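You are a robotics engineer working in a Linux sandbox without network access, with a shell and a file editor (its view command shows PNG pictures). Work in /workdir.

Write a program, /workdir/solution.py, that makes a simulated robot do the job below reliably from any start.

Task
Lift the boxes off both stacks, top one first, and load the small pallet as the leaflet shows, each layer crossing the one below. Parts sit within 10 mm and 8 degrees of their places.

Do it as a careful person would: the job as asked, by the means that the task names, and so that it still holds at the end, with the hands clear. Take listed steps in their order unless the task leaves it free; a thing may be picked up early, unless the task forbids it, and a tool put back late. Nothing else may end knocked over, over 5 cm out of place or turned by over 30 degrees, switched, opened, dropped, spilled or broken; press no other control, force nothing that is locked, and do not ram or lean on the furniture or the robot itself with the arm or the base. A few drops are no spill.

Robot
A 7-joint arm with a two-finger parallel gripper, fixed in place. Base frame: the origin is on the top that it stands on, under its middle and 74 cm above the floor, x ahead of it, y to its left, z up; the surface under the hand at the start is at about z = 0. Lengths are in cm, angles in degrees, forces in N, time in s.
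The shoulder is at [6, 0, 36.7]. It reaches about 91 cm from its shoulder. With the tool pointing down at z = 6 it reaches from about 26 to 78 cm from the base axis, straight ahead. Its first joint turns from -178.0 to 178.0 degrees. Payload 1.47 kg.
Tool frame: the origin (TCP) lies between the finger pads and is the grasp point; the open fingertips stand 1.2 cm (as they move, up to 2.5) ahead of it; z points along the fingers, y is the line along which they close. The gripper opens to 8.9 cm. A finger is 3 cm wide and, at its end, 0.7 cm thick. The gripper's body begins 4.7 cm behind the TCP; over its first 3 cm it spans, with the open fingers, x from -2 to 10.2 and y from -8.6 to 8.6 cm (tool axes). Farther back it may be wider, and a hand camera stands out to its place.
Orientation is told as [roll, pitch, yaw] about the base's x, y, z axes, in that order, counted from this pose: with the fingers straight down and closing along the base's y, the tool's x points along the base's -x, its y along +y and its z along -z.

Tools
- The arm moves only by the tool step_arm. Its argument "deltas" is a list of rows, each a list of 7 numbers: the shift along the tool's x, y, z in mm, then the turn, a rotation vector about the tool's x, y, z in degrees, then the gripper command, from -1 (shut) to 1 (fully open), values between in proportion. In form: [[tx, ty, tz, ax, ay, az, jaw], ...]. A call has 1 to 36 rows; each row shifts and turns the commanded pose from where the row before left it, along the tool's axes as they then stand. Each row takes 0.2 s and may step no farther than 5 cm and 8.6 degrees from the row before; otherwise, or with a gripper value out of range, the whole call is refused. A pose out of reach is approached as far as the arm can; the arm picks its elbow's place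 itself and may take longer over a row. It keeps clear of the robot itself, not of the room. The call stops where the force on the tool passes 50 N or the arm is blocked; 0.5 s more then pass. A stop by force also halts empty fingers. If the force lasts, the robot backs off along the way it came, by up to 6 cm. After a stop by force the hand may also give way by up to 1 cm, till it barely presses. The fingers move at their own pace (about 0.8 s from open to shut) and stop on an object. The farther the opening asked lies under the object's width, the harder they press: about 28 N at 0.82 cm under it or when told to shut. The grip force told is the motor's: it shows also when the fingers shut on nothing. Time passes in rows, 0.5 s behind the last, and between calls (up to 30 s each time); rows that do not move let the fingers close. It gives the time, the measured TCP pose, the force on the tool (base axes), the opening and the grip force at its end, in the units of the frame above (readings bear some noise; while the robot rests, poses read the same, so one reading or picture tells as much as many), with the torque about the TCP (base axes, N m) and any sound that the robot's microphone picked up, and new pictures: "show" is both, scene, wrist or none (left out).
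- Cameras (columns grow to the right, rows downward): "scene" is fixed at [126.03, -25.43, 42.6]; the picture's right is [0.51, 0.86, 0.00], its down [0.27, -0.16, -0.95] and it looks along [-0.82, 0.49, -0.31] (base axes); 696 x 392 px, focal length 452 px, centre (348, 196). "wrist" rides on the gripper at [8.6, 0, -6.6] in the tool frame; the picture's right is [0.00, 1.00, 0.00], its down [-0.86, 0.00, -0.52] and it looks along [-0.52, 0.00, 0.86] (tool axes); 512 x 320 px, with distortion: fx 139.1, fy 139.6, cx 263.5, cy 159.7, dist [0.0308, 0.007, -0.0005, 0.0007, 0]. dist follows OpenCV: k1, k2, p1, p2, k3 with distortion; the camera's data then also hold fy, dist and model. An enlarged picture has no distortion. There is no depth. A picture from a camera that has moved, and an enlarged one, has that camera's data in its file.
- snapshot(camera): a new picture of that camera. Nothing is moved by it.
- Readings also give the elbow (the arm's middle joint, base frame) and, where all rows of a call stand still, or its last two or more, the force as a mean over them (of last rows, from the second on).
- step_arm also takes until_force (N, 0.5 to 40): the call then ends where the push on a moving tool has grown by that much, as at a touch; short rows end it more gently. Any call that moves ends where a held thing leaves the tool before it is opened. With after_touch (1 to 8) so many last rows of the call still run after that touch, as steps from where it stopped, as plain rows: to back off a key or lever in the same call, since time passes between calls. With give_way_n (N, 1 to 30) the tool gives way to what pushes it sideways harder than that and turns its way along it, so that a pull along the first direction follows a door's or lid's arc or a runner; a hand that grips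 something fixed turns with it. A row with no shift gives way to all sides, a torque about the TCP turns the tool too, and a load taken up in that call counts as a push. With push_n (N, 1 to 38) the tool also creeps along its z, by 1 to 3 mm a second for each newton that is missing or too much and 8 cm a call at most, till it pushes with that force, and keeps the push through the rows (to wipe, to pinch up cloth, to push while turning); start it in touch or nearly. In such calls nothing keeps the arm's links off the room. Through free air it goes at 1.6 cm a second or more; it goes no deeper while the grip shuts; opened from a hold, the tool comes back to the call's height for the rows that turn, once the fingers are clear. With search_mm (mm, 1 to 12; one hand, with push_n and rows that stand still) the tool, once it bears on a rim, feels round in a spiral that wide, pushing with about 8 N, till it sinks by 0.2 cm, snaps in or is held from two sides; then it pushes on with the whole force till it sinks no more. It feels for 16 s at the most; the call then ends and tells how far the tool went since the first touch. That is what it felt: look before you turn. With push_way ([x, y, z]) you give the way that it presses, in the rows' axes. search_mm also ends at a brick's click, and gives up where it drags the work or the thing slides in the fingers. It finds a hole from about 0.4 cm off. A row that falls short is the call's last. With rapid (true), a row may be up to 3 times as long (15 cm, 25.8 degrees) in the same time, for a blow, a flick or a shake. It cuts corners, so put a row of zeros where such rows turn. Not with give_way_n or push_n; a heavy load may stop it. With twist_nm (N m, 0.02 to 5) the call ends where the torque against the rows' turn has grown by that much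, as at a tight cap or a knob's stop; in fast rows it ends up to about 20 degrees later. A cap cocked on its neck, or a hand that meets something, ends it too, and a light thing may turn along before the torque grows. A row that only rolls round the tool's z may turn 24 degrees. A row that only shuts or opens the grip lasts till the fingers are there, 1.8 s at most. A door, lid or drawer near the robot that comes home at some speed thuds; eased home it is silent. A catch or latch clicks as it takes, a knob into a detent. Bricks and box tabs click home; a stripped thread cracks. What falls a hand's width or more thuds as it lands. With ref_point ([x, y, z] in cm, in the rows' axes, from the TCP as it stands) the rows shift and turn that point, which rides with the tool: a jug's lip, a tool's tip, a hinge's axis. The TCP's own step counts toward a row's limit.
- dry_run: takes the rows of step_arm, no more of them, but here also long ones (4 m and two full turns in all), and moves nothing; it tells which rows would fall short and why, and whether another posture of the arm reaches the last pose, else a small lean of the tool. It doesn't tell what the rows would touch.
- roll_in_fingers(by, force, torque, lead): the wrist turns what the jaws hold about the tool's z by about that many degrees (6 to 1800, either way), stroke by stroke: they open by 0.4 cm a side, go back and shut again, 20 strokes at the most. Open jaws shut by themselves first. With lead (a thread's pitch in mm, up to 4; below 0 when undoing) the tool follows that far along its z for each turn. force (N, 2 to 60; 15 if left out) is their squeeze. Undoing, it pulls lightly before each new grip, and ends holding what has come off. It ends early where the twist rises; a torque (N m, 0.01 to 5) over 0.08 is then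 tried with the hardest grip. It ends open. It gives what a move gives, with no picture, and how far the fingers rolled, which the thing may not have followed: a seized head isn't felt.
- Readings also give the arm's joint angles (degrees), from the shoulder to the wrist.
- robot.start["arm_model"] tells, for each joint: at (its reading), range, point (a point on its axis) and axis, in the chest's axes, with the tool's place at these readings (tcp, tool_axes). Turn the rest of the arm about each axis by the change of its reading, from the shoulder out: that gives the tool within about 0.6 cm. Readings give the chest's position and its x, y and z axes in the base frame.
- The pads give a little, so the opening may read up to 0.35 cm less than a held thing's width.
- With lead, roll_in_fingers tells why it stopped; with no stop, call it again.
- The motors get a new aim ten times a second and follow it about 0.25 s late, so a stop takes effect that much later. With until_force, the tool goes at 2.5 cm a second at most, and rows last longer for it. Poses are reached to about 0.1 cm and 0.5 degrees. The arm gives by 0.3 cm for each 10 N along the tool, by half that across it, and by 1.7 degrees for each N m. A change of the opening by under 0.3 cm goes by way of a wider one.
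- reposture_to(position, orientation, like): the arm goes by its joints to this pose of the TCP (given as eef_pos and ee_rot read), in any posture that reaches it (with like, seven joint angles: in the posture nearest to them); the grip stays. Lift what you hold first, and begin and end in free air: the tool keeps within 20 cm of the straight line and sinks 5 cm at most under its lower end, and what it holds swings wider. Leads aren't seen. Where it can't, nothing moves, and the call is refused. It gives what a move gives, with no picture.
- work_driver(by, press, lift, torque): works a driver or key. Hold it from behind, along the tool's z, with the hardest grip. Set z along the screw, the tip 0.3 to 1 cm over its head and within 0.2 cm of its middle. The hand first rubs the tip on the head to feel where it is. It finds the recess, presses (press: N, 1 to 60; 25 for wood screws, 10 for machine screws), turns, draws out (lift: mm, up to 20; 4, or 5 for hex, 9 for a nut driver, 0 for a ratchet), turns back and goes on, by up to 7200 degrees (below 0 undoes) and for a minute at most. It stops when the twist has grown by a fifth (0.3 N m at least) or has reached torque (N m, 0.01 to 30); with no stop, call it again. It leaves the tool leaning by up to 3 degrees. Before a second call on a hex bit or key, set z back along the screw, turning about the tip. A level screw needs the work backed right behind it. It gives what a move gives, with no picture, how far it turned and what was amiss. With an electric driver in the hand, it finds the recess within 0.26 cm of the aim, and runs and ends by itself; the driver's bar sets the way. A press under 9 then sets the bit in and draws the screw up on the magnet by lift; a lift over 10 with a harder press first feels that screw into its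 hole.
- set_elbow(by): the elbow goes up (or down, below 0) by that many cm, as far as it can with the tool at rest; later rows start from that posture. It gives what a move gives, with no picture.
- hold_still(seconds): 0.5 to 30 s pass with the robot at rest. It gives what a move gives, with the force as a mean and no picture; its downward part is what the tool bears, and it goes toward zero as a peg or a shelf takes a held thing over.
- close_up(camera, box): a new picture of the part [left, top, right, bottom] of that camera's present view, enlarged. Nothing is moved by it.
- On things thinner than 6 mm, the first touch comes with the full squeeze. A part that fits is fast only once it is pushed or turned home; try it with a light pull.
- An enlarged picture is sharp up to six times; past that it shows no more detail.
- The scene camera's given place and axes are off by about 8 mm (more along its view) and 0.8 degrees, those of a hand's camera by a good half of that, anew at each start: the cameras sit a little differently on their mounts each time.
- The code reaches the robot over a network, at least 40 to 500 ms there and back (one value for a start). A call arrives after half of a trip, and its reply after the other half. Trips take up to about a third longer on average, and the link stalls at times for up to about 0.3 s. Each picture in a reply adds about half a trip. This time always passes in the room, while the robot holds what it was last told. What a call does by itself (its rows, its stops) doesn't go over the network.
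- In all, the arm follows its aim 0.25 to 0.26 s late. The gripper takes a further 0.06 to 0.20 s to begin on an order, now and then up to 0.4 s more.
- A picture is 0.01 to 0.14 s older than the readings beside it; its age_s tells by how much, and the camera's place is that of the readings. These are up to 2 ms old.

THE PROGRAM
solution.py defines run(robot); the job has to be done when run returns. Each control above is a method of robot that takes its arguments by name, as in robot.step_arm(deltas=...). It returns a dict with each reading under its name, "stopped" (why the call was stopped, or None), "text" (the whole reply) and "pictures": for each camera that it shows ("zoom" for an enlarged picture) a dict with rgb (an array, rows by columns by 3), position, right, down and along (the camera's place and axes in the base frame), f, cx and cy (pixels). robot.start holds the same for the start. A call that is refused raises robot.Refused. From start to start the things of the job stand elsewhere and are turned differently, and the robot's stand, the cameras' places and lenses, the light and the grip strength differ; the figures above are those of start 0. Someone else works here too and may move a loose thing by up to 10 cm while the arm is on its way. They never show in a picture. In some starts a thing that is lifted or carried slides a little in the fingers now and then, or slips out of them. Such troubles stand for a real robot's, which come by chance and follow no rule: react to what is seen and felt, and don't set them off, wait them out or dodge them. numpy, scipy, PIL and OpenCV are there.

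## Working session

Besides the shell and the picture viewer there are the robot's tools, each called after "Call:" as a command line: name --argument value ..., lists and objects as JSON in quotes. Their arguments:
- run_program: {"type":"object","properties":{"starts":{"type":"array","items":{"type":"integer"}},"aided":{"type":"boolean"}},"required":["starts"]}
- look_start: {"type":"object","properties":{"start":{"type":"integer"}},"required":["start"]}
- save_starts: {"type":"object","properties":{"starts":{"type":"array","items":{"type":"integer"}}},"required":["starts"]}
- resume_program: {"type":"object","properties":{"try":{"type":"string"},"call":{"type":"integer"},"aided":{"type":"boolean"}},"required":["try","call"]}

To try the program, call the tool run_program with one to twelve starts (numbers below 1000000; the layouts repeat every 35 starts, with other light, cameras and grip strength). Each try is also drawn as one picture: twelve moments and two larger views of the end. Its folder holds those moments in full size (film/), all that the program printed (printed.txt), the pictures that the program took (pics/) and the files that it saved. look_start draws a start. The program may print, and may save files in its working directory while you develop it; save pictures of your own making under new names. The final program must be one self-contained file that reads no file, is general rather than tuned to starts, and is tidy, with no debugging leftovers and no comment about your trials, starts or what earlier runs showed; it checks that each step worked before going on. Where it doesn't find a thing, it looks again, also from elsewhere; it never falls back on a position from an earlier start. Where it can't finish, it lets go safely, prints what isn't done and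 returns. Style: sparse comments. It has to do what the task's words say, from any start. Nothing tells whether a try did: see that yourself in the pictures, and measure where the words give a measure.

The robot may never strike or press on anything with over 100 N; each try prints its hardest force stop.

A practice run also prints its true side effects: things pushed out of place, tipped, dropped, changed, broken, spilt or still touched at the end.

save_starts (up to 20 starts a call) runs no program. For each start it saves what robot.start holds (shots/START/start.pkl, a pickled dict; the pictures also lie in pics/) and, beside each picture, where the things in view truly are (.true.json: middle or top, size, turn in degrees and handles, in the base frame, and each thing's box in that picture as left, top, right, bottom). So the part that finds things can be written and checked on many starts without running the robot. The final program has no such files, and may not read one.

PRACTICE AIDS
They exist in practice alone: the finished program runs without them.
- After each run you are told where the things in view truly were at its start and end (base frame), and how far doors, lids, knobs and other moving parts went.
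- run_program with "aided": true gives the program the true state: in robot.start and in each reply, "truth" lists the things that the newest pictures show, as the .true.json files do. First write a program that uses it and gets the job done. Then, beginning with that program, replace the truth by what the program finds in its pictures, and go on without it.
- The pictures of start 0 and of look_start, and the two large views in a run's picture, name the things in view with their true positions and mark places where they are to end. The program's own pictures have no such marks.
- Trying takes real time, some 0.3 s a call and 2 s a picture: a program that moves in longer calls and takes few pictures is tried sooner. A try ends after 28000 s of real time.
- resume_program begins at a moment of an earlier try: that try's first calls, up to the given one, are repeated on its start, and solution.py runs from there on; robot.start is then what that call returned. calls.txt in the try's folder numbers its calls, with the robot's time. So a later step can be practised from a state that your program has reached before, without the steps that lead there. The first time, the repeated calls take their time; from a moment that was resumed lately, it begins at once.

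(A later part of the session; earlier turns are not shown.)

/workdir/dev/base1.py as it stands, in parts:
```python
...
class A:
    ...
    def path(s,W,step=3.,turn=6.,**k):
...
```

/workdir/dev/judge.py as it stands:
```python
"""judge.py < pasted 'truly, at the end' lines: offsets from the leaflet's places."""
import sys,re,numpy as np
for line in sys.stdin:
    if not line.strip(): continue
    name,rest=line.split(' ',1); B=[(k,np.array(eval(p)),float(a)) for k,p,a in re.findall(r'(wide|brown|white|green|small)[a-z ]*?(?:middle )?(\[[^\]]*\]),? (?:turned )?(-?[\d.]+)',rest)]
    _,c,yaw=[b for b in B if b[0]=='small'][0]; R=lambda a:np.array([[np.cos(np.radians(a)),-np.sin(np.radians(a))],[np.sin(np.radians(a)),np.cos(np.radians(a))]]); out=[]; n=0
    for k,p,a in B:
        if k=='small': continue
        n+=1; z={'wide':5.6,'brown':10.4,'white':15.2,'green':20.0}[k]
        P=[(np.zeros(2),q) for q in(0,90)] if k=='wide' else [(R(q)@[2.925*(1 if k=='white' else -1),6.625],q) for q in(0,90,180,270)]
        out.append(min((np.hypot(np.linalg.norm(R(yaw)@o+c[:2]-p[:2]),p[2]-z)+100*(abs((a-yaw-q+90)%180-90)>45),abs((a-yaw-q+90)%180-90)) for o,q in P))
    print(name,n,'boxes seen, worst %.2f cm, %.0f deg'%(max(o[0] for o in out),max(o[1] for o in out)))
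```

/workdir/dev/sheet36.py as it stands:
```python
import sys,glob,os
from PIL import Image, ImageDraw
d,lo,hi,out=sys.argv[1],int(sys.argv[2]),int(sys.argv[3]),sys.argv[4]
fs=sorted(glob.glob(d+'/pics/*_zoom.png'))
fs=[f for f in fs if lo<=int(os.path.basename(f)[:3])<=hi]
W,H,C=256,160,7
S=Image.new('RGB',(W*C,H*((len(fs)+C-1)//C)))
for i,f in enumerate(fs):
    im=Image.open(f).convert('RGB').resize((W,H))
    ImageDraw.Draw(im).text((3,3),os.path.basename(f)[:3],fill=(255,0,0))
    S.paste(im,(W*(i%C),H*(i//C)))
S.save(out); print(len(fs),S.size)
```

```bash
cd /workdir && python3 dev/judge.py <<'E'
385 wide [52.0,12.0,5.6] 0 brown [55.0,5.2,10.4] -180 brown [48.9,18.8,10.4] -180 brown [45.3,9.0,10.4] -90 brown [58.7,15.1,10.4] -90 white [48.9,5.3,15.2] 0 white [55.1,18.7,15.2] 180 white [58.8,8.8,15.2] -90 white [45.3,15.4,15.2] -90 green [54.8,5.2,20.0] 0 green [49.0,18.7,20.0] -180 green [45.2,8.8,20.0] -90 green [58.8,14.8,20.0] -90 small [52.1,11.8,1.6] 0
386 wide [32.1,-28.1,5.6] 90 brown [35.1,-34.8,10.4] -180 brown [25.3,-31.0,10.4] 90 brown [38.8,-24.8,10.4] -90 brown [28.9,-21.3,10.4] -1 white [28.9,-34.8,15.2] 180 white [25.3,-25.0,15.2] 90 white [38.7,-31.2,15.2] -90 white [34.9,-21.3,15.2] 0 green [29.1,-21.3,20.0] 180 green [25.3,-31.2,20.0] 90 green [35.1,-34.8,20.0] 0 green [38.8,-25.0,20.0] -90 small [32.0,-28.1,1.6] 0
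387 wide [48.1,-11.8,5.6] 180 brown [54.6,-8.8,10.4] -90 brown [44.9,-5.2,10.4] 0 brown [51.0,-18.8,10.4] 180 white [41.2,-8.8,15.2] -90 white [54.8,-14.8,15.2] 89 white [51.0,-5.2,15.2] -180 green [54.7,-9.0,20.0] -90 green [44.9,-5.2,20.0] 0 green [41.3,-15.1,20.0] 90 green [50.7,-18.6,20.0] -180 small [48.0,-11.8,1.6] 180
388 wide [32.0,-27.8,5.6] 89 brown [28.9,-21.4,10.4] -179 brown [34.9,-34.8,10.4] -180 brown [25.4,-31.0,10.4] -90 brown [38.9,-25.3,10.4] 90 white [25.4,-25.0,15.2] 91 white [29.0,-34.9,15.2] -180 white [35.2,-21.3,15.2] 0 white [38.9,-31.2,15.2] 90 green [29.0,-21.2,20.0] -180 green [35.1,-34.8,20.0] -180 green [25.4,-31.0,20.0] -90 green [39.0,-25.0,20.0] 90 small [32.0,-28.1,1.6] 0
390 wide [42.4,2.8,5.6] 135 brown [40.0,-4.2,10.4] -45 brown [35.6,5.5,10.4] -135 brown [49.5,0.2,10.4] 45 brown [45.3,9.7,10.4] 135 white [39.5,9.5,15.2] -135 white [45.1,-4.1,15.2] 45 white [49.4,5.6,15.2] 135 green [40.0,-4.1,20.0] -45 green [35.4,5.4,20.0] -135 green [49.5,0.3,20.0] 45 green [45.1,9.9,20.0] 135 small [42.5,2.7,1.6] 45
391 wide [57.0,6.7,5.6] 0 brown [54.2,13.8,10.4] 0 brown [60.2,0.2,10.4] 0 brown [63.8,10.1,10.4] -90 brown [50.3,4.2,10.4] -90 white [60.3,13.7,15.2] 0 white [54.1,0.2,15.2] 0 white [63.8,4.0,15.2] -90 white [50.3,10.1,15.2] -90 green [54.0,13.7,20.0] -1 green [60.2,0.2,20.0] 0 green [50.4,4.1,20.0] -90 green [63.9,10.2,20.0] -90 small [57.0,6.9,1.6] 0
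392 wide [31.6,6.6,5.6] 135 brown [25.2,9.2,10.4] -135 brown [38.7,3.7,10.4] -135 brown [34.4,13.3,10.4] -45 brown [29.1,-0.5,10.4] -45 white [34.3,-0.7,15.2] -135 white [29.1,13.3,15.2] -135 white [38.7,9.0,15.2] -45 white [24.9,3.7,15.2] -45 green [24.8,8.9,20.0] -135 green [29.1,-0.5,20.0] 135 green [38.8,3.8,20.0] 45 green [34.4,13.2,20.0] -45 small [31.9,6.3,1.6] 45
393 wide [42.5,9.9,5.6] 45 brown [35.4,12.4,10.4] -135 brown [49.4,7.4,10.4] -135 brown [39.7,3.0,10.4] -45 brown [44.8,16.9,10.4] -45 white [44.9,2.8,15.2] -135 white [39.7,16.8,15.2] -135 white [49.3,12.4,15.2] -45 green [35.2,12.2,20.0] -135 green [49.4,7.2,20.0] -135 green [39.9,2.9,20.0] -45 green [45.0,16.8,20.0] -45 small [42.6,9.9,1.6] 45
394 wide [42.5,2.6,5.6] 134 brown [49.4,0.0,10.4] -135 brown [35.7,5.5,10.4] -135 brown [45.2,9.8,10.4] 135 brown [39.8,-4.1,10.4] -45 white [39.9,9.6,15.2] -135 white [49.3,5.6,15.2] 135 white [45.1,-4.3,15.2] -135 green [49.5,0.0,20.0] -135 green [35.6,5.3,20.0] -135 green [45.1,9.8,20.0] 135 green [39.9,-4.2,20.0] -45 small [42.5,2.7,1.6] 45
395 wide [42.6,2.8,5.6] 45 brown [49.5,0.3,10.4] 45 brown [45.1,9.9,10.4] 135 brown [39.8,-3.9,10.4] 135 brown [35.6,5.3,10.4] -135 white [45.1,-4.3,15.2] -135 white [49.4,5.7,15.2] 135 white [35.7,0.2,15.2] 135 white [39.9,9.7,15.2] -135 green [49.7,0.4,20.0] 45 green [45.2,9.7,20.0] 135 green [39.7,-3.9,20.0] 136 green [35.6,5.4,20.0] -135 small [42.6,2.8,1.6] 45
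396 wide [38.1,-28.5,5.6] -45 brown [40.7,-21.2,10.4] -45 brown [45.1,-30.8,10.4] 45 brown [35.4,-35.2,10.4] -45 brown [31.1,-25.9,10.4] -134 white [31.3,-31.0,15.2] -45 white [45.1,-25.5,15.2] -44 white [40.9,-35.1,15.2] 45 white [35.9,-21.2,15.2] -134 green [35.8,-35.4,20.0] 135 green [31.0,-25.6,20.0] 45 green [40.7,-21.4,20.0] -45 green [45.3,-30.8,20.0] -134 small [38.1,-28.4,1.6] -45
397 wide [39.0,-0.8,5.6] 45 brown [32.0,1.7,10.4] -135 brown [45.8,-3.6,10.4] -134 brown [41.7,6.1,10.4] 135 brown [36.4,-7.8,10.4] -45 white [36.5,6.1,15.2] -135 white [32.0,-3.5,15.2] 135 white [45.9,1.7,15.2] 135 white [41.7,-7.7,15.2] -135 green [32.1,1.8,20.0] -135 green [45.9,-3.4,20.0] 45 green [41.5,6.2,20.0] 135 green [36.3,-7.8,20.0] -45 small [38.9,-0.7,1.6] 45
398 wide [42.6,16.8,5.6] 45 brown [35.6,19.5,10.4] -135 brown [45.1,24.0,10.4] 135 brown [49.6,14.5,10.4] -135 brown [40.0,10.0,10.4] -45 white [39.9,23.9,15.2] 45 white [49.2,19.9,15.2] 135 white [45.2,10.1,15.2] -135 white [35.7,14.4,15.2] -45 green [39.9,10.1,20.0] -45 green [35.6,19.6,20.0] -135 green [45.1,23.9,20.0] -45 green [49.5,14.4,20.0] 45 small [42.5,16.9,1.6] 45
399 wide [42.7,2.7,5.6] 44 brown [39.9,-4.1,10.4] 135 brown [35.5,5.3,10.4] -135 brown [49.7,0.3,10.4] 45 brown [45.1,9.8,10.4] 135 white [35.5,0.3,15.2] 135 white [39.9,9.6,15.2] -135 white [45.4,-4.0,15.2] 45 white [49.4,5.6,15.2] 135 green [39.8,-4.0,20.0] 135 green [35.5,5.3,20.0] -135 green [49.6,0.3,20.0] 45 green [45.1,9.9,20.0] 136 small [42.5,2.8,1.6] 45
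401 wide [23.1,36.8,5.6] -180 brown [16.4,33.9,10.4] -90 brown [26.2,30.2,10.4] -180 brown [29.9,40.1,10.4] -90 brown [19.9,43.8,10.4] 0 white [20.0,30.3,15.2] -180 white [16.3,40.0,15.2] -90 white [26.1,43.7,15.2] 0 white [29.9,34.1,15.2] -90 green [29.9,40.0,20.0] 90 green [26.1,30.2,20.0] 180 green [16.4,33.8,20.0] -90 green [20.0,43.7,20.0] 0 small [23.1,37.1,1.6] 90
402 wide [52.1,12.0,5.6] -90 brown [58.7,15.1,10.4] 90 brown [55.1,5.3,10.4] 0 brown [45.2,8.9,10.4] 90 brown [49.0,18.9,10.4] 180 white [49.1,5.3,15.2] 0 white [55.1,18.8,15.2] 0 white [45.3,15.0,15.2] 90 white [58.8,9.0,15.2] -90 green [58.6,15.1,20.0] -90 green [55.1,5.3,20.0] -1 green [49.1,18.8,20.0] 180 green [45.2,9.0,20.0] -90 small [51.9,12.0,1.6] 0
403 wide [31.8,-28.1,5.6] 89 brown [25.3,-30.9,10.4] 90 brown [28.8,-21.3,10.4] -180 brown [38.6,-24.8,10.4] -90 brown [35.1,-34.8,10.4] -180 white [34.9,-21.3,15.2] -180 white [25.2,-24.8,15.2] 91 white [28.8,-35.0,15.2] 0 white [38.8,-31.0,15.2] -90 green [25.2,-31.0,20.0] 90 green [35.1,-34.9,20.0] 180 green [28.8,-21.4,20.0] 0 green [38.8,-25.0,20.0] -90 small [32.0,-28.1,1.6] 0
404 wide [52.2,11.9,5.6] -90 brown [55.0,5.2,10.4] -180 brown [45.1,9.1,10.4] -90 brown [49.1,18.7,10.4] 180 white [58.7,9.0,15.2] 91 white [49.2,5.3,15.2] 1 white [55.0,18.7,15.2] 180 white [45.2,15.1,15.2] 90 green [54.7,5.3,20.0] -180 green [45.2,9.1,20.0] -90 green [48.8,18.8,20.0] -180 green [58.5,15.0,20.0] 90 small [52.0,12.0,1.6] 0
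405 wide [27.6,32.3,5.6] 90 brown [24.9,38.8,10.4] -180 brown [30.9,25.4,10.4] -180 brown [34.6,35.1,10.4] 90 brown [21.2,29.0,10.4] 90 white [30.8,38.8,15.2] 180 white [34.7,29.0,15.2] 90 white [21.2,34.9,15.2] 90 green [31.1,25.3,20.0] 180 green [21.1,29.1,20.0] -90 green [25.2,38.8,20.0] -180 green [34.6,35.3,20.0] 90 small [28.0,32.0,1.6] 90
406 wide [32.0,-27.8,5.6] 90 brown [25.2,-31.0,10.4] 90 brown [38.8,-25.1,10.4] 90 brown [35.2,-35.0,10.4] 180 brown [28.9,-21.4,10.4] 0 white [38.8,-31.1,15.2] 90 white [25.2,-25.0,15.2] 90 white [28.9,-34.8,15.2] 180 white [35.0,-21.3,15.2] 0 green [25.3,-31.0,20.0] 90 green [38.8,-25.0,20.0] 90 green [35.0,-34.8,20.0] -180 green [29.0,-21.3,20.0] 0 small [32.0,-28.1,1.6] 0
407 wide [52.2,11.7,5.6] -90 brown [55.2,5.3,10.4] 0 brown [49.2,18.8,10.4] 0 brown [58.9,15.2,10.4] -90 brown [45.5,9.2,10.4] -90 white [54.8,18.7,15.2] 0 white [49.3,5.2,15.2] 0 white [58.8,9.0,15.2] -90 white [45.3,15.2,15.2] -90 green [55.2,5.1,20.0] 0 green [49.0,18.7,20.0] 0 green [45.4,9.2,20.0] -90 green [58.8,15.2,20.0] -90 small [52.0,11.9,1.6] 0
408 wide [52.0,12.3,5.6] 0 brown [49.0,18.9,10.4] 0 brown [55.0,5.3,10.4] 0 brown [58.8,15.1,10.4] 90 brown [45.3,9.2,10.4] -90 white [55.1,19.0,15.2] -180 white [58.7,9.2,15.2] 90 white [45.3,15.2,15.2] -90 green [55.2,5.4,20.0] -180 green [49.1,18.9,20.0] 0 green [45.1,8.9,20.0] 90 green [58.7,15.2,20.0] -90 small [52.0,11.9,1.6] 0
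E
for d in runs/040_start*; do echo -n "$(wc -c < $d/printed.txt) "; done; echo
python3 - <<'E'
import glob,os,json
# one letter for each picture: recoveries show as runs of five or more posture changes with pictures
for d in sorted(glob.glob('runs/036_start*')+glob.glob('runs/039_start*')+glob.glob('runs/040_start*')):
    calls=[l.split()[-1] for l in open(d+'/calls.txt') if l.strip()]
    s=''; n=0; prev=None
    for c in calls:
        if c=='step_arm': n+=1
        elif c=='close_up':
            s+= ('.' if n==0 else (str(n) if n<10 else '#')); n=0
    print(d[-3:],len(calls),s)
E
python3 dev/sheet36.py runs/040_start402 40 300 tmp/s402a.png; python3 dev/sheet36.py runs/040_start402 301 600 tmp/s402b.png
```

```text
385 13 boxes seen, worst 0.70 cm, 0 deg
386 13 boxes seen, worst 0.41 cm, 1 deg
387 11 boxes seen, worst 0.38 cm, 1 deg
388 13 boxes seen, worst 0.41 cm, 1 deg
390 12 boxes seen, worst 0.45 cm, 0 deg
391 13 boxes seen, worst 0.47 cm, 1 deg
392 13 boxes seen, worst 0.42 cm, 0 deg
393 12 boxes seen, worst 0.72 cm, 0 deg
394 12 boxes seen, worst 0.36 cm, 1 deg
395 13 boxes seen, worst 0.41 cm, 1 deg
396 13 boxes seen, worst 0.61 cm, 1 deg
397 13 boxes seen, worst 0.37 cm, 1 deg
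398 13 boxes seen, worst 0.41 cm, 0 deg
399 13 boxes seen, worst 0.46 cm, 1 deg
401 13 boxes seen, worst 0.38 cm, 0 deg
402 13 boxes seen, worst 0.33 cm, 1 deg
403 13 boxes seen, worst 0.41 cm, 1 deg
404 12 boxes seen, worst 0.33 cm, 1 deg
405 12 boxes seen, worst 0.50 cm, 0 deg
406 13 boxes seen, worst 0.39 cm, 0 deg
407 13 boxes seen, worst 0.47 cm, 0 deg
408 12 boxes seen, worst 0.51 cm, 0 deg
0 0 0 0 0 0 0 0 0 0 
354 299 ............4417......1516151616161516..1516151615161516..1616161616161616..
374 363 ....................4417.5......1616151615161516..1517151615161516..15161516161615.............1516..
375 303 ............4417......1516151615161516..15165.161615161617..1516151615161517..
376 300 ............2417......1516161616161517..1516161616171616..1616151615161616..
377 304 ............1417......1616151715161516..15166.151615161516..1516151616161516..
378 301 ............2417......1516151616171616..15165.151615161516..1516151616171516..
379 349 ............2417......1616161715161617..1617..151616165.151625161616..1516161616161616..
380 294 ............3417......1517151616161517..1516151615161617..1516151615171517..
381 307 ............1417......15161616151615161516..1516151615161516..1516151615161617..
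382 334 ............3417......1517161615161517..1516151635163517..161615163516123...........1516..
383 416 ............3417.5......1616155...........................................151616161616..16165.151615161516..1616161615161516..
384 296 ............1417......1516151615161516..15166.151615161516..1516151615161516..
385 300 ............2417......1616161715161616..1516161615161516..1616161616173617..
386 326 ............4417......1516151716161516..1516161615161516..161615...151616161516..
387 339 ............3417......1516151616161617..1516151616161516..1516161612251615144#...1616..
388 340 ............4417......1616151615171517..1516151616161516..1516151615.............15161517..
390 321 ............4417......15161617151615161517..1616161615171616..1616161615161516..
391 341 ............2417......1517151615161516..16175.151716171516..161615.............161715161516..
392 294 ............3417......1516161615161616..1516151615161516..1516151615161516..
393 294 .............2417......1516151615171516..1616151715161516..1516161615161616..
394 365 ............3417......1616151615161516..1616151615161616..12251618...15161617153..........2..1517..
395 307 ............3417.5......1516161615161616..1516151716161516..1617151615161616..
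396 310 ............2417......1616151715161617..15165.161616161516..1516161715161616..
397 315 ............1417......1616151615171516..1516161616161516..15161516151615161516..
398 300 ............3417......1516151615161516..15166.151615161516..1516151615161516..
399 293 ............3417......1516151615161516..1516151615171516..1516151615161616..
401 316 ............4417.5......1516151615161516..1516151615161516..1516151617...15161516..
402 492 ............1417.6......17...15161516153...............151615176.1516..15167.151616161516..1516151718........1616153.............19...1516..
403 313 ............4417......1517151616161616..1516161616161516..1617151736171516..
404 321 ............2417.6......1516151615161516..1516161616161616..17...1517161616161516..
405 330 ............1417......1616151615161516..1516161615161516..15161616163.............15161516..
406 306 ............4417......1516151615161616..1516151615171517..1616151615161516..
407 300 ............1417......1516161615171516..15165.151615161516..1517151615161617..
408 330 ............2417.5......1516151615161517..15165.151615161617..15171516151715161616..
62 (1792, 1440)
65 (1792, 1600)
```

View /workdir/tmp/s402a.png

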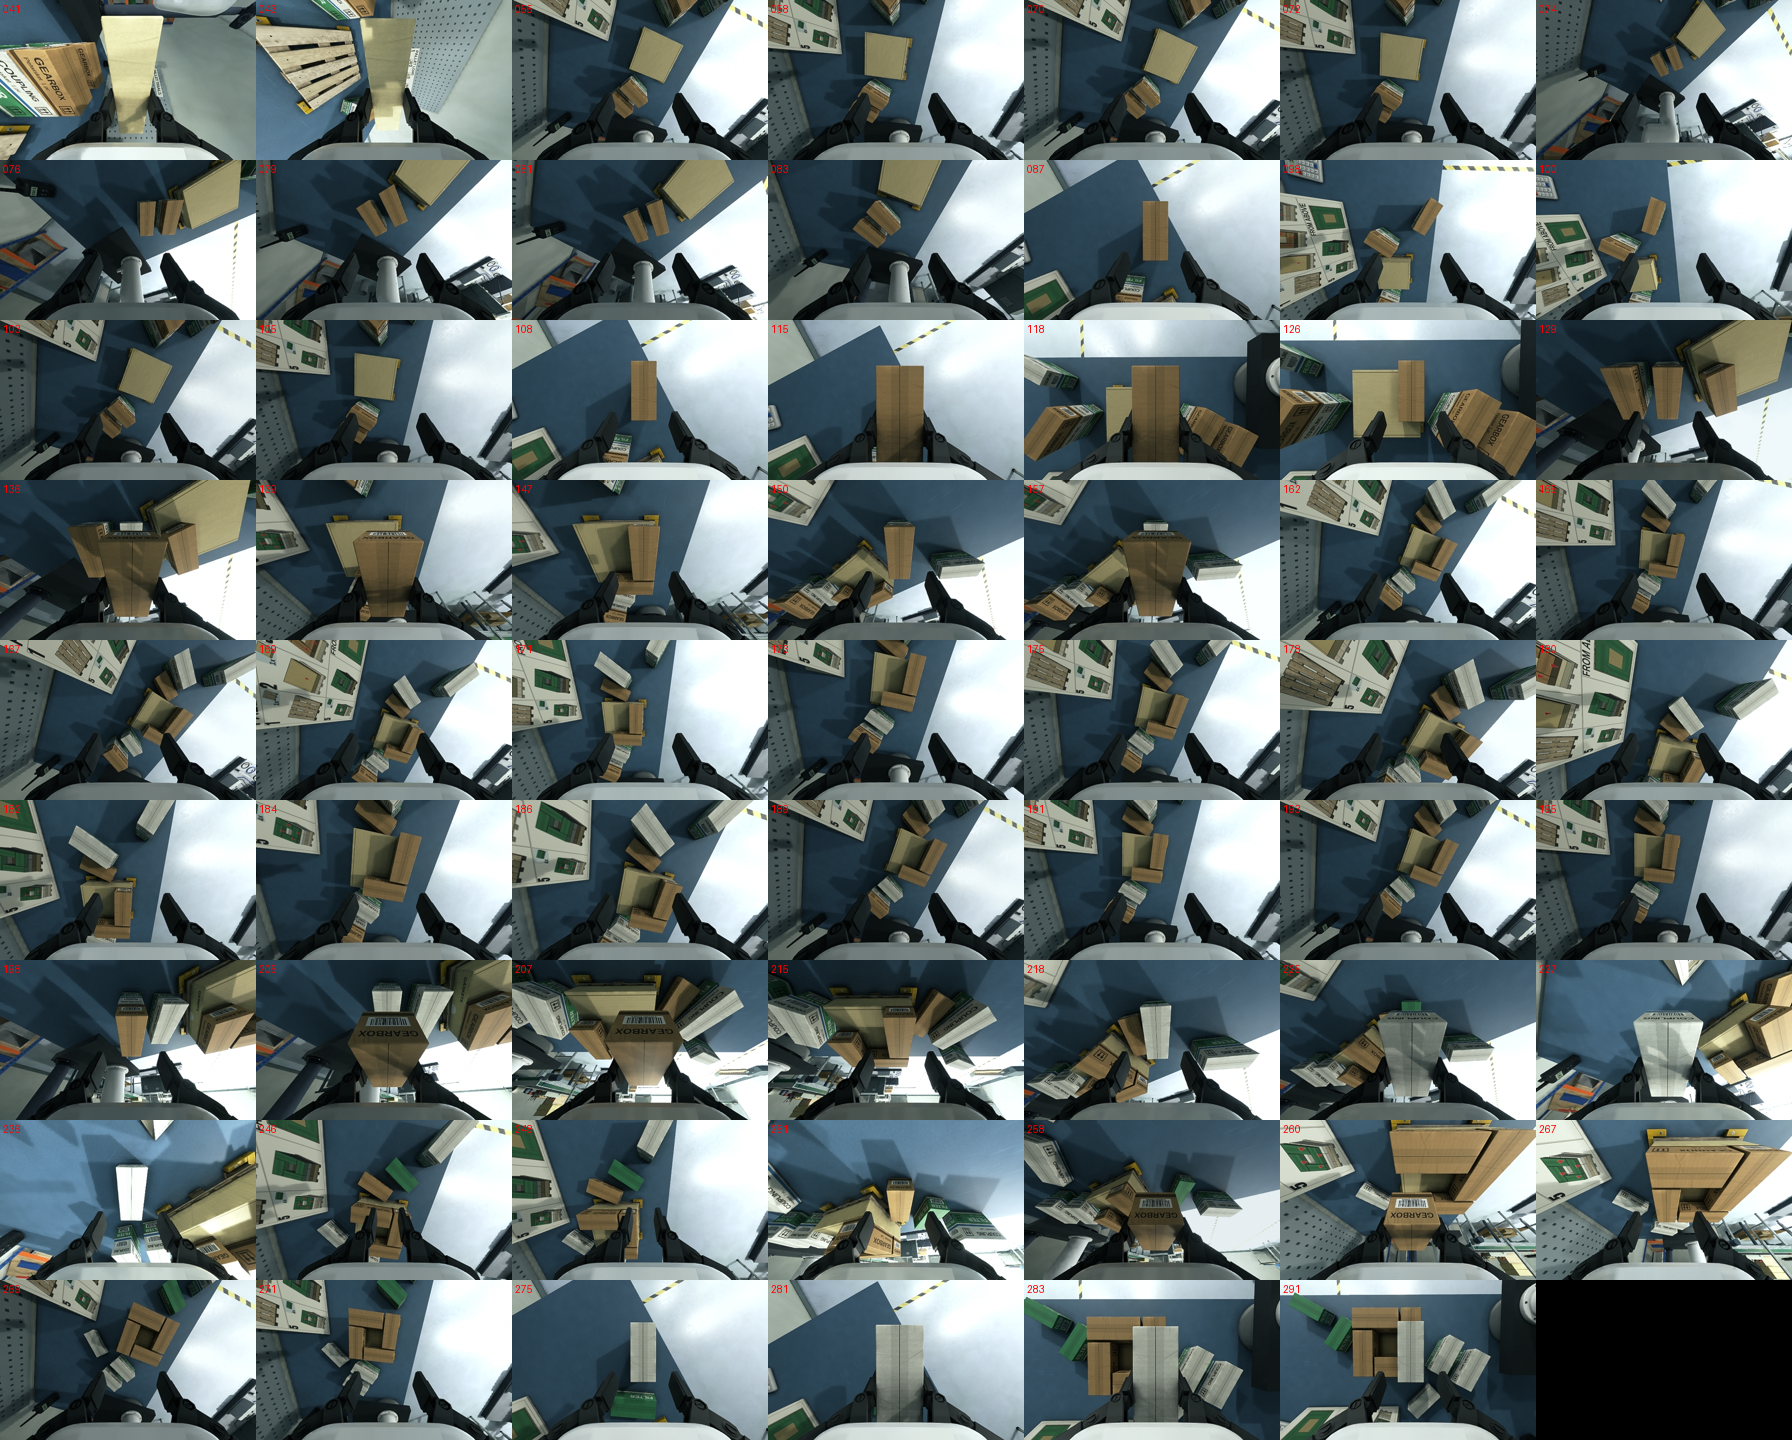

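View /workdir/tmp/s402b.png

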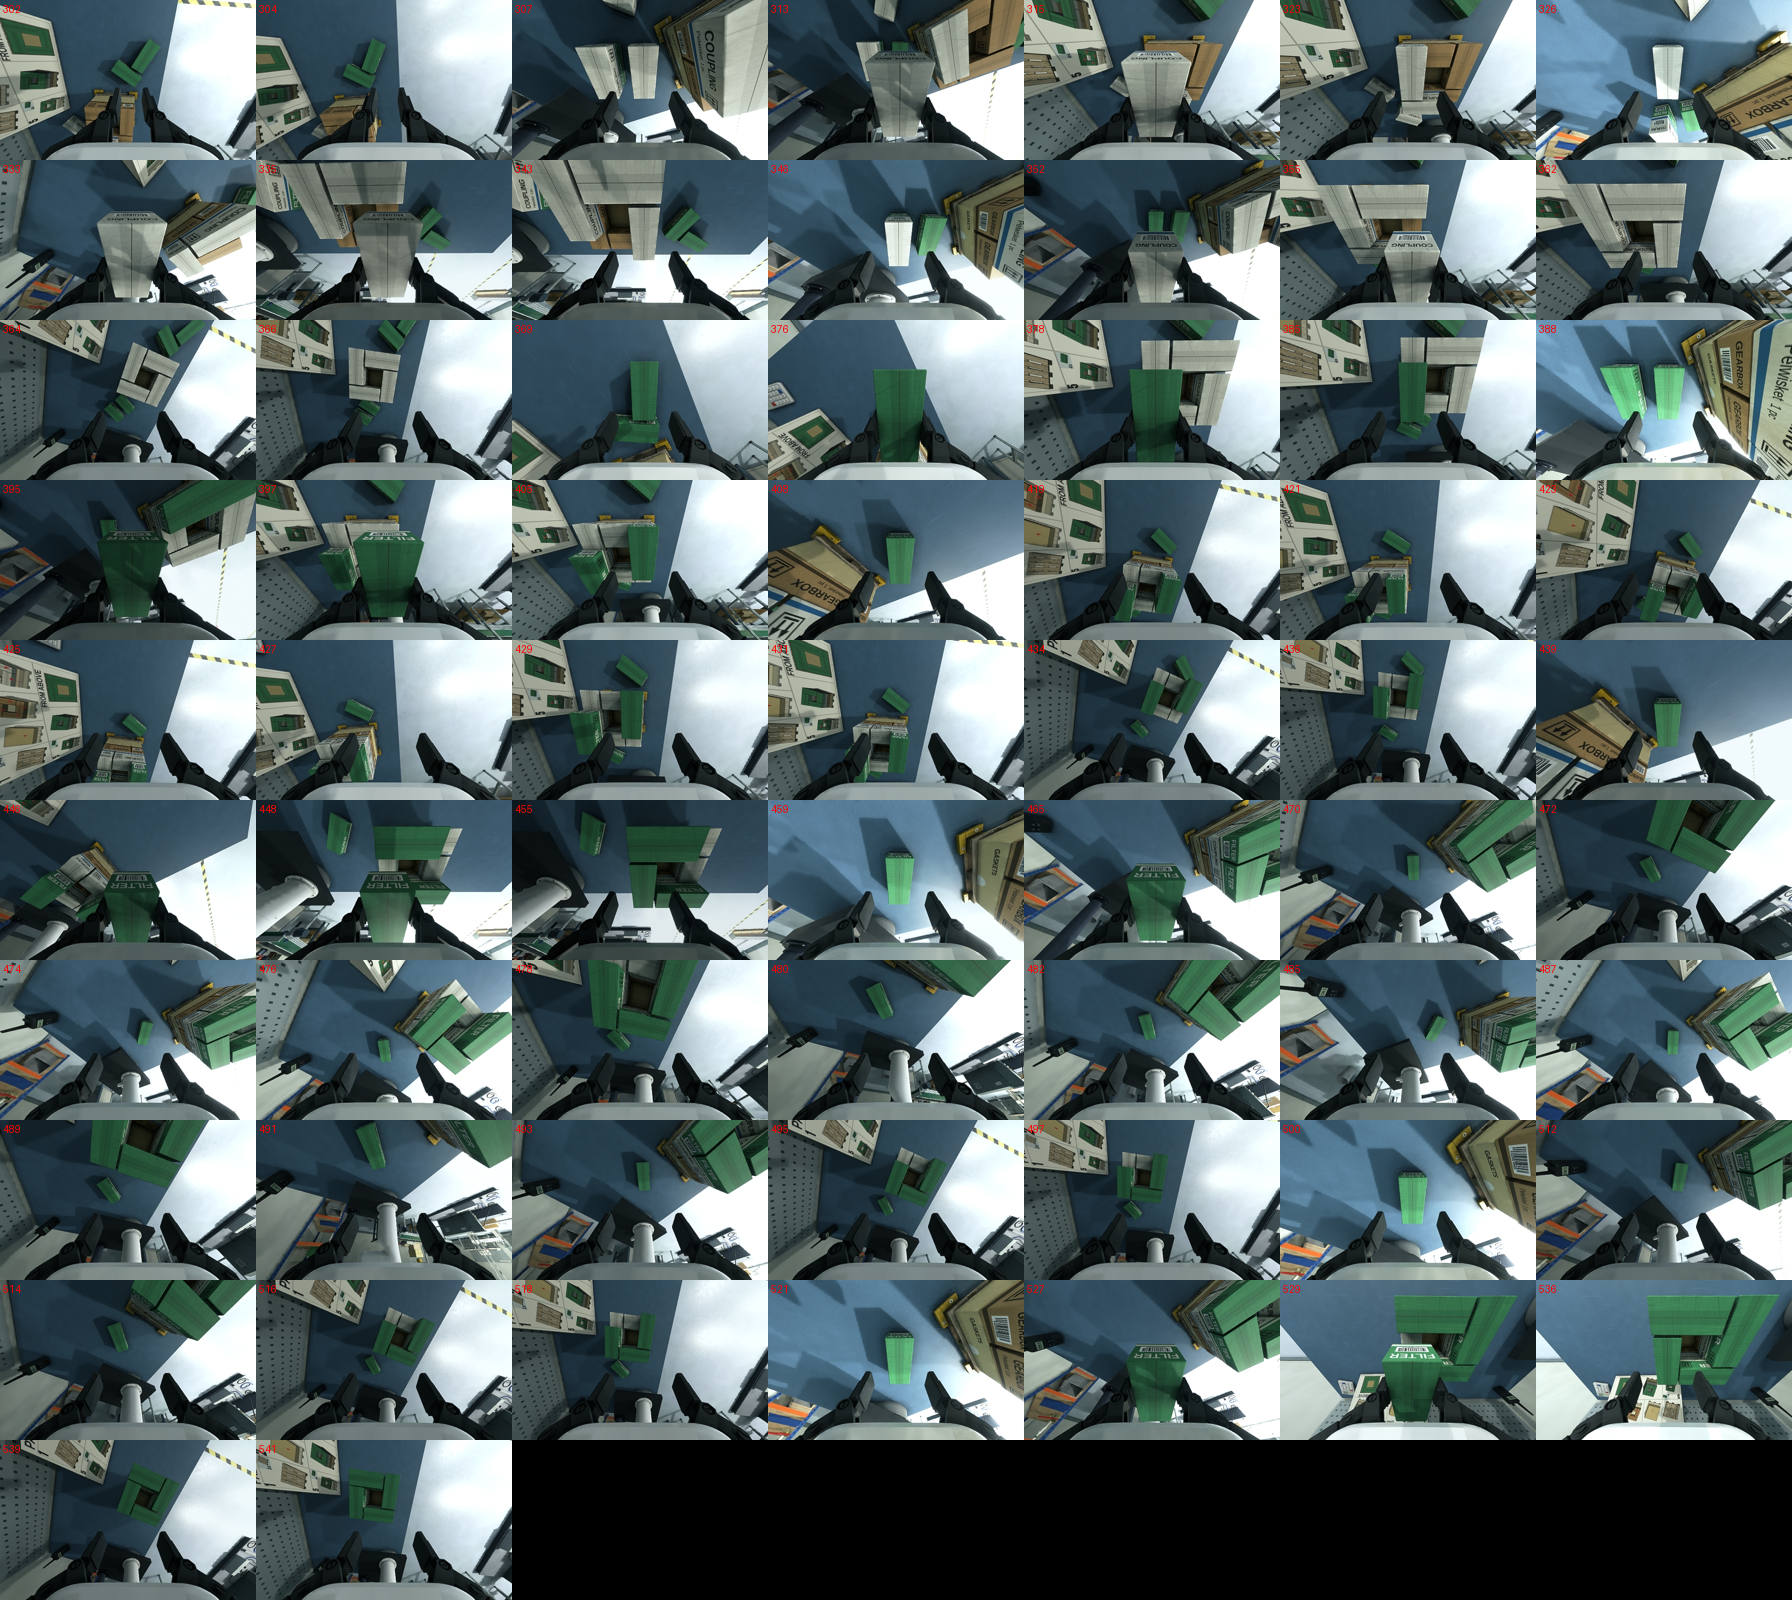

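```bash
cd /workdir && cat > dev/events.py <<'E'
import glob,os,json,re
from PIL import Image, ImageDraw
def pattern(d):
    s='';n=0
    for l in open(d+'/calls.txt'):
        c=l.split()[-1] if l.strip() else ''
        if c=='step_arm': n+=1
        elif c=='close_up': s+=('.' if n==0 else (str(n) if n<10 else '#')); n=0
    return s
spec={386:'161615...1516',387:'1615144#...16',388:'1516151615.....',391:'161615.....',394:'12251618...15',3940:'17153.....',401:'1617...1516',404:'..17...15',405:'16163.....'}
off={386:3,387:2,388:7,391:3,394:5,3940:1,401:1,404:1,405:1}
W,H=256,160
S=Image.new('RGB',(W*7,H*len(spec)))
for j,(s,p) in enumerate(spec.items()):
    d=glob.glob(f'runs/0*_start{s if s<1000 else s//10}')[-1]
    fs=sorted(glob.glob(d+'/pics/*_zoom.png')); pat=pattern(d); assert len(fs)==len(pat),(len(fs),len(pat))
    i=pat.index(p)+off[s]
    for k,f in enumerate(fs[i:i+7]):
        im=Image.open(f).convert('RGB').resize((W,H)); ImageDraw.Draw(im).text((3,3),f'{d[-3:]} {os.path.basename(f)[:3]} {pat[i+k]}',fill=(255,0,0)); S.paste(im,(W*k,H*j))
S.save('tmp/events.png')
hid=(387,390,393,394,404,405,408)
S=Image.new('RGB',(W*7,H*3))
for k,s in enumerate(hid):
    d=glob.glob(f'runs/0*_start{s}')[-1]
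    fs=sorted(glob.glob(d+'/pics/*_zoom.png')); pat=pattern(d)
    ends=[m.end()-1 for m in re.finditer(r'1[67]\.\.(?!\.)',pat)]
    for j,i in enumerate(ends[-3:]):
        im=Image.open(fs[i]).convert('RGB').resize((W,H)); ImageDraw.Draw(im).text((3,3),f'{s} {os.path.basename(fs[i])[:3]}',fill=(255,0,0)); S.paste(im,(W*k,H*j))
S.save('tmp/layers.png')
E
python3 dev/events.py; md5sum solution.py
```

```text
88792d386e89c6240551973b46668116  solution.py
```

View /workdir/tmp/events.png

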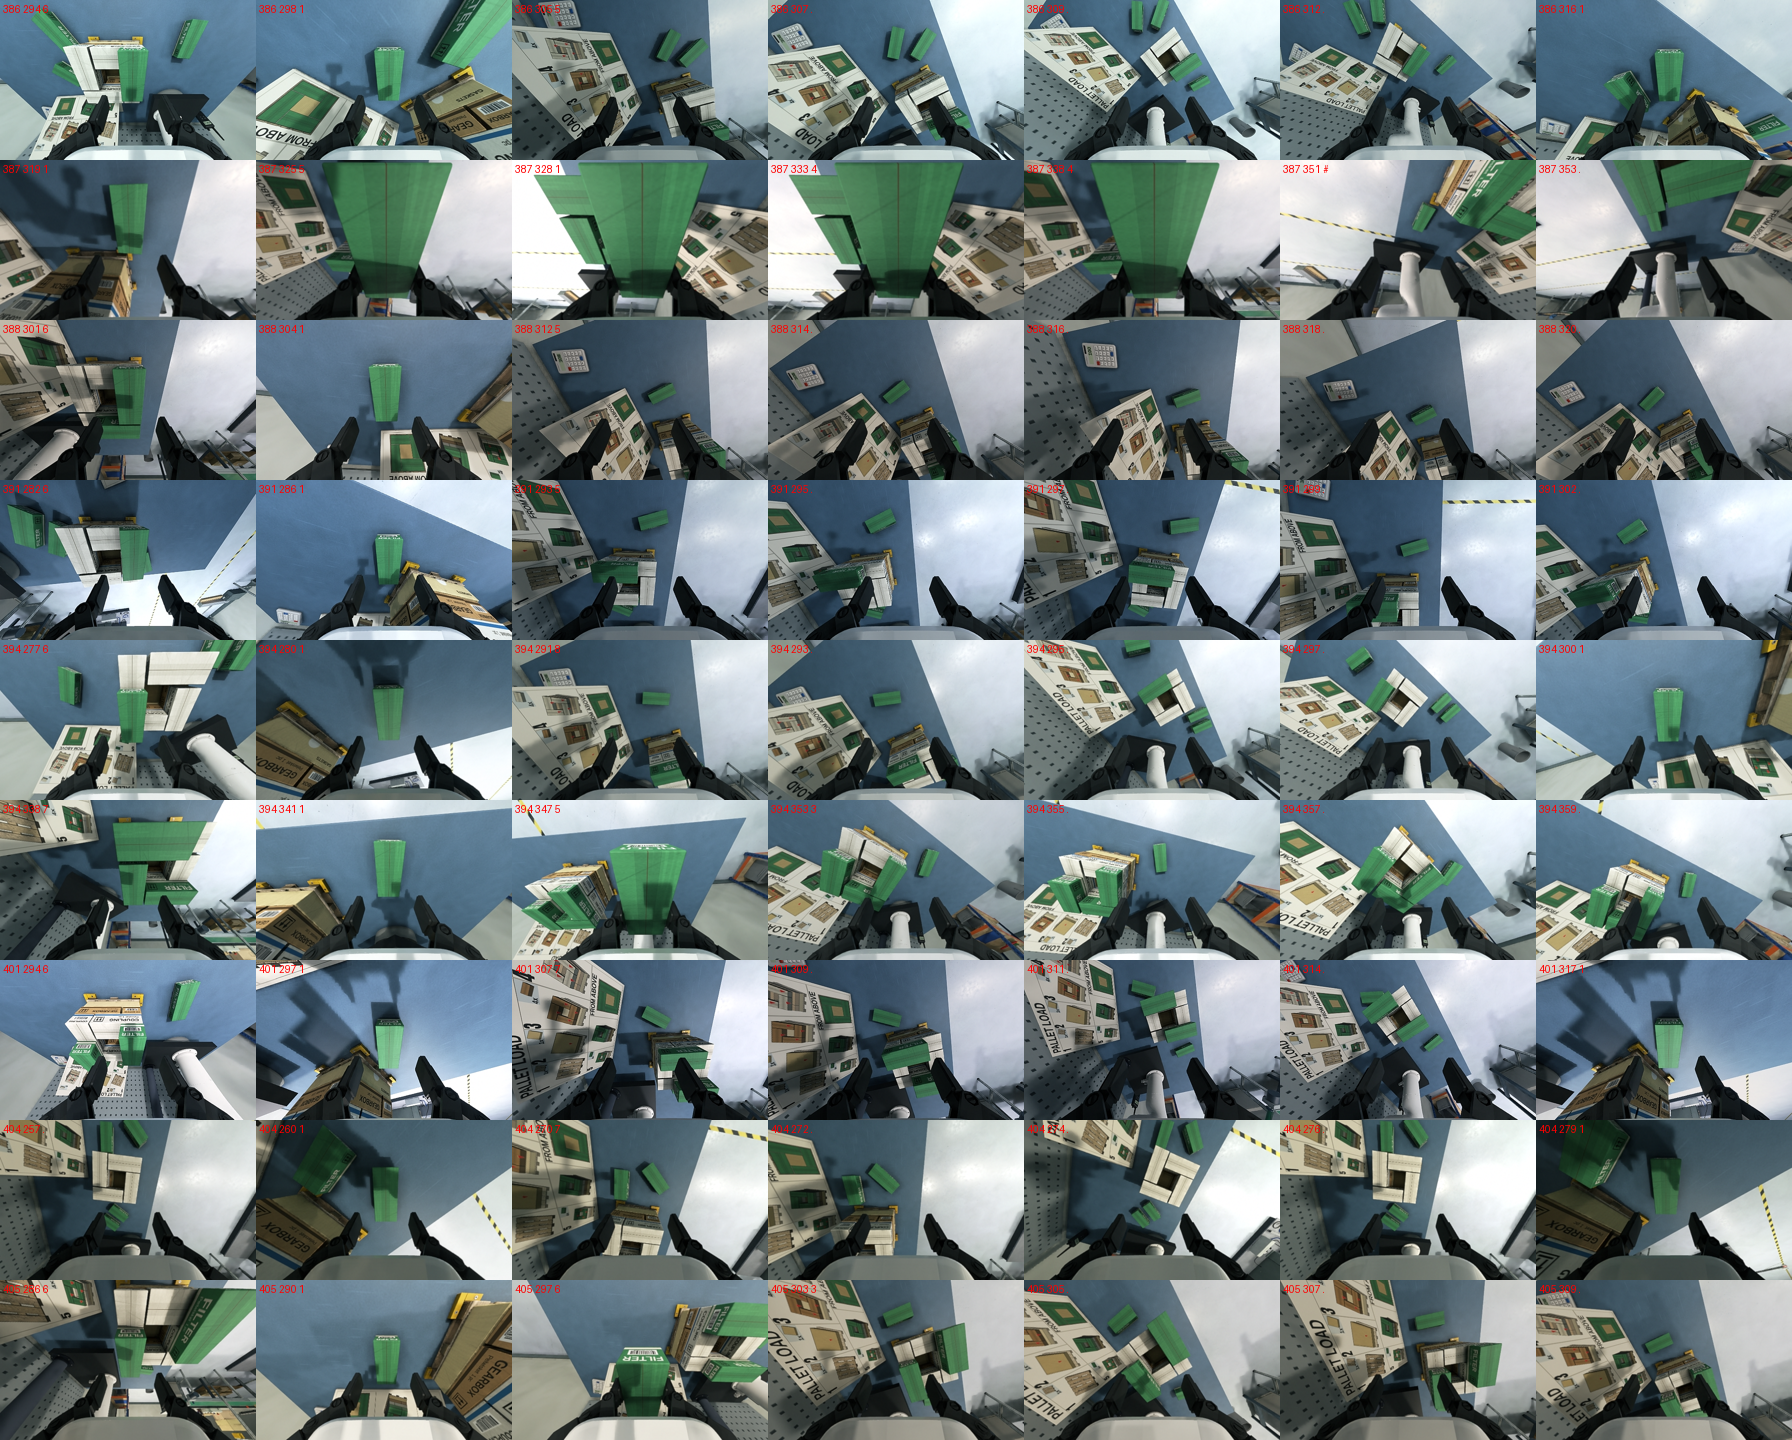

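View /workdir/tmp/layers.png

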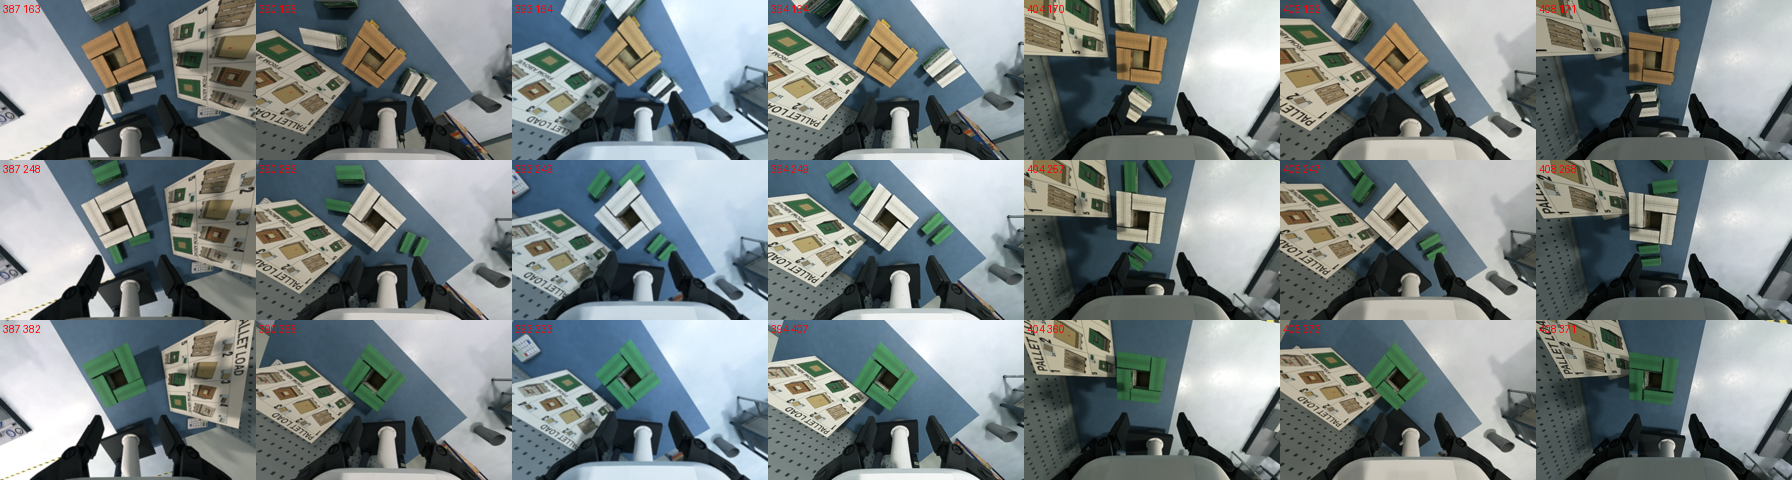

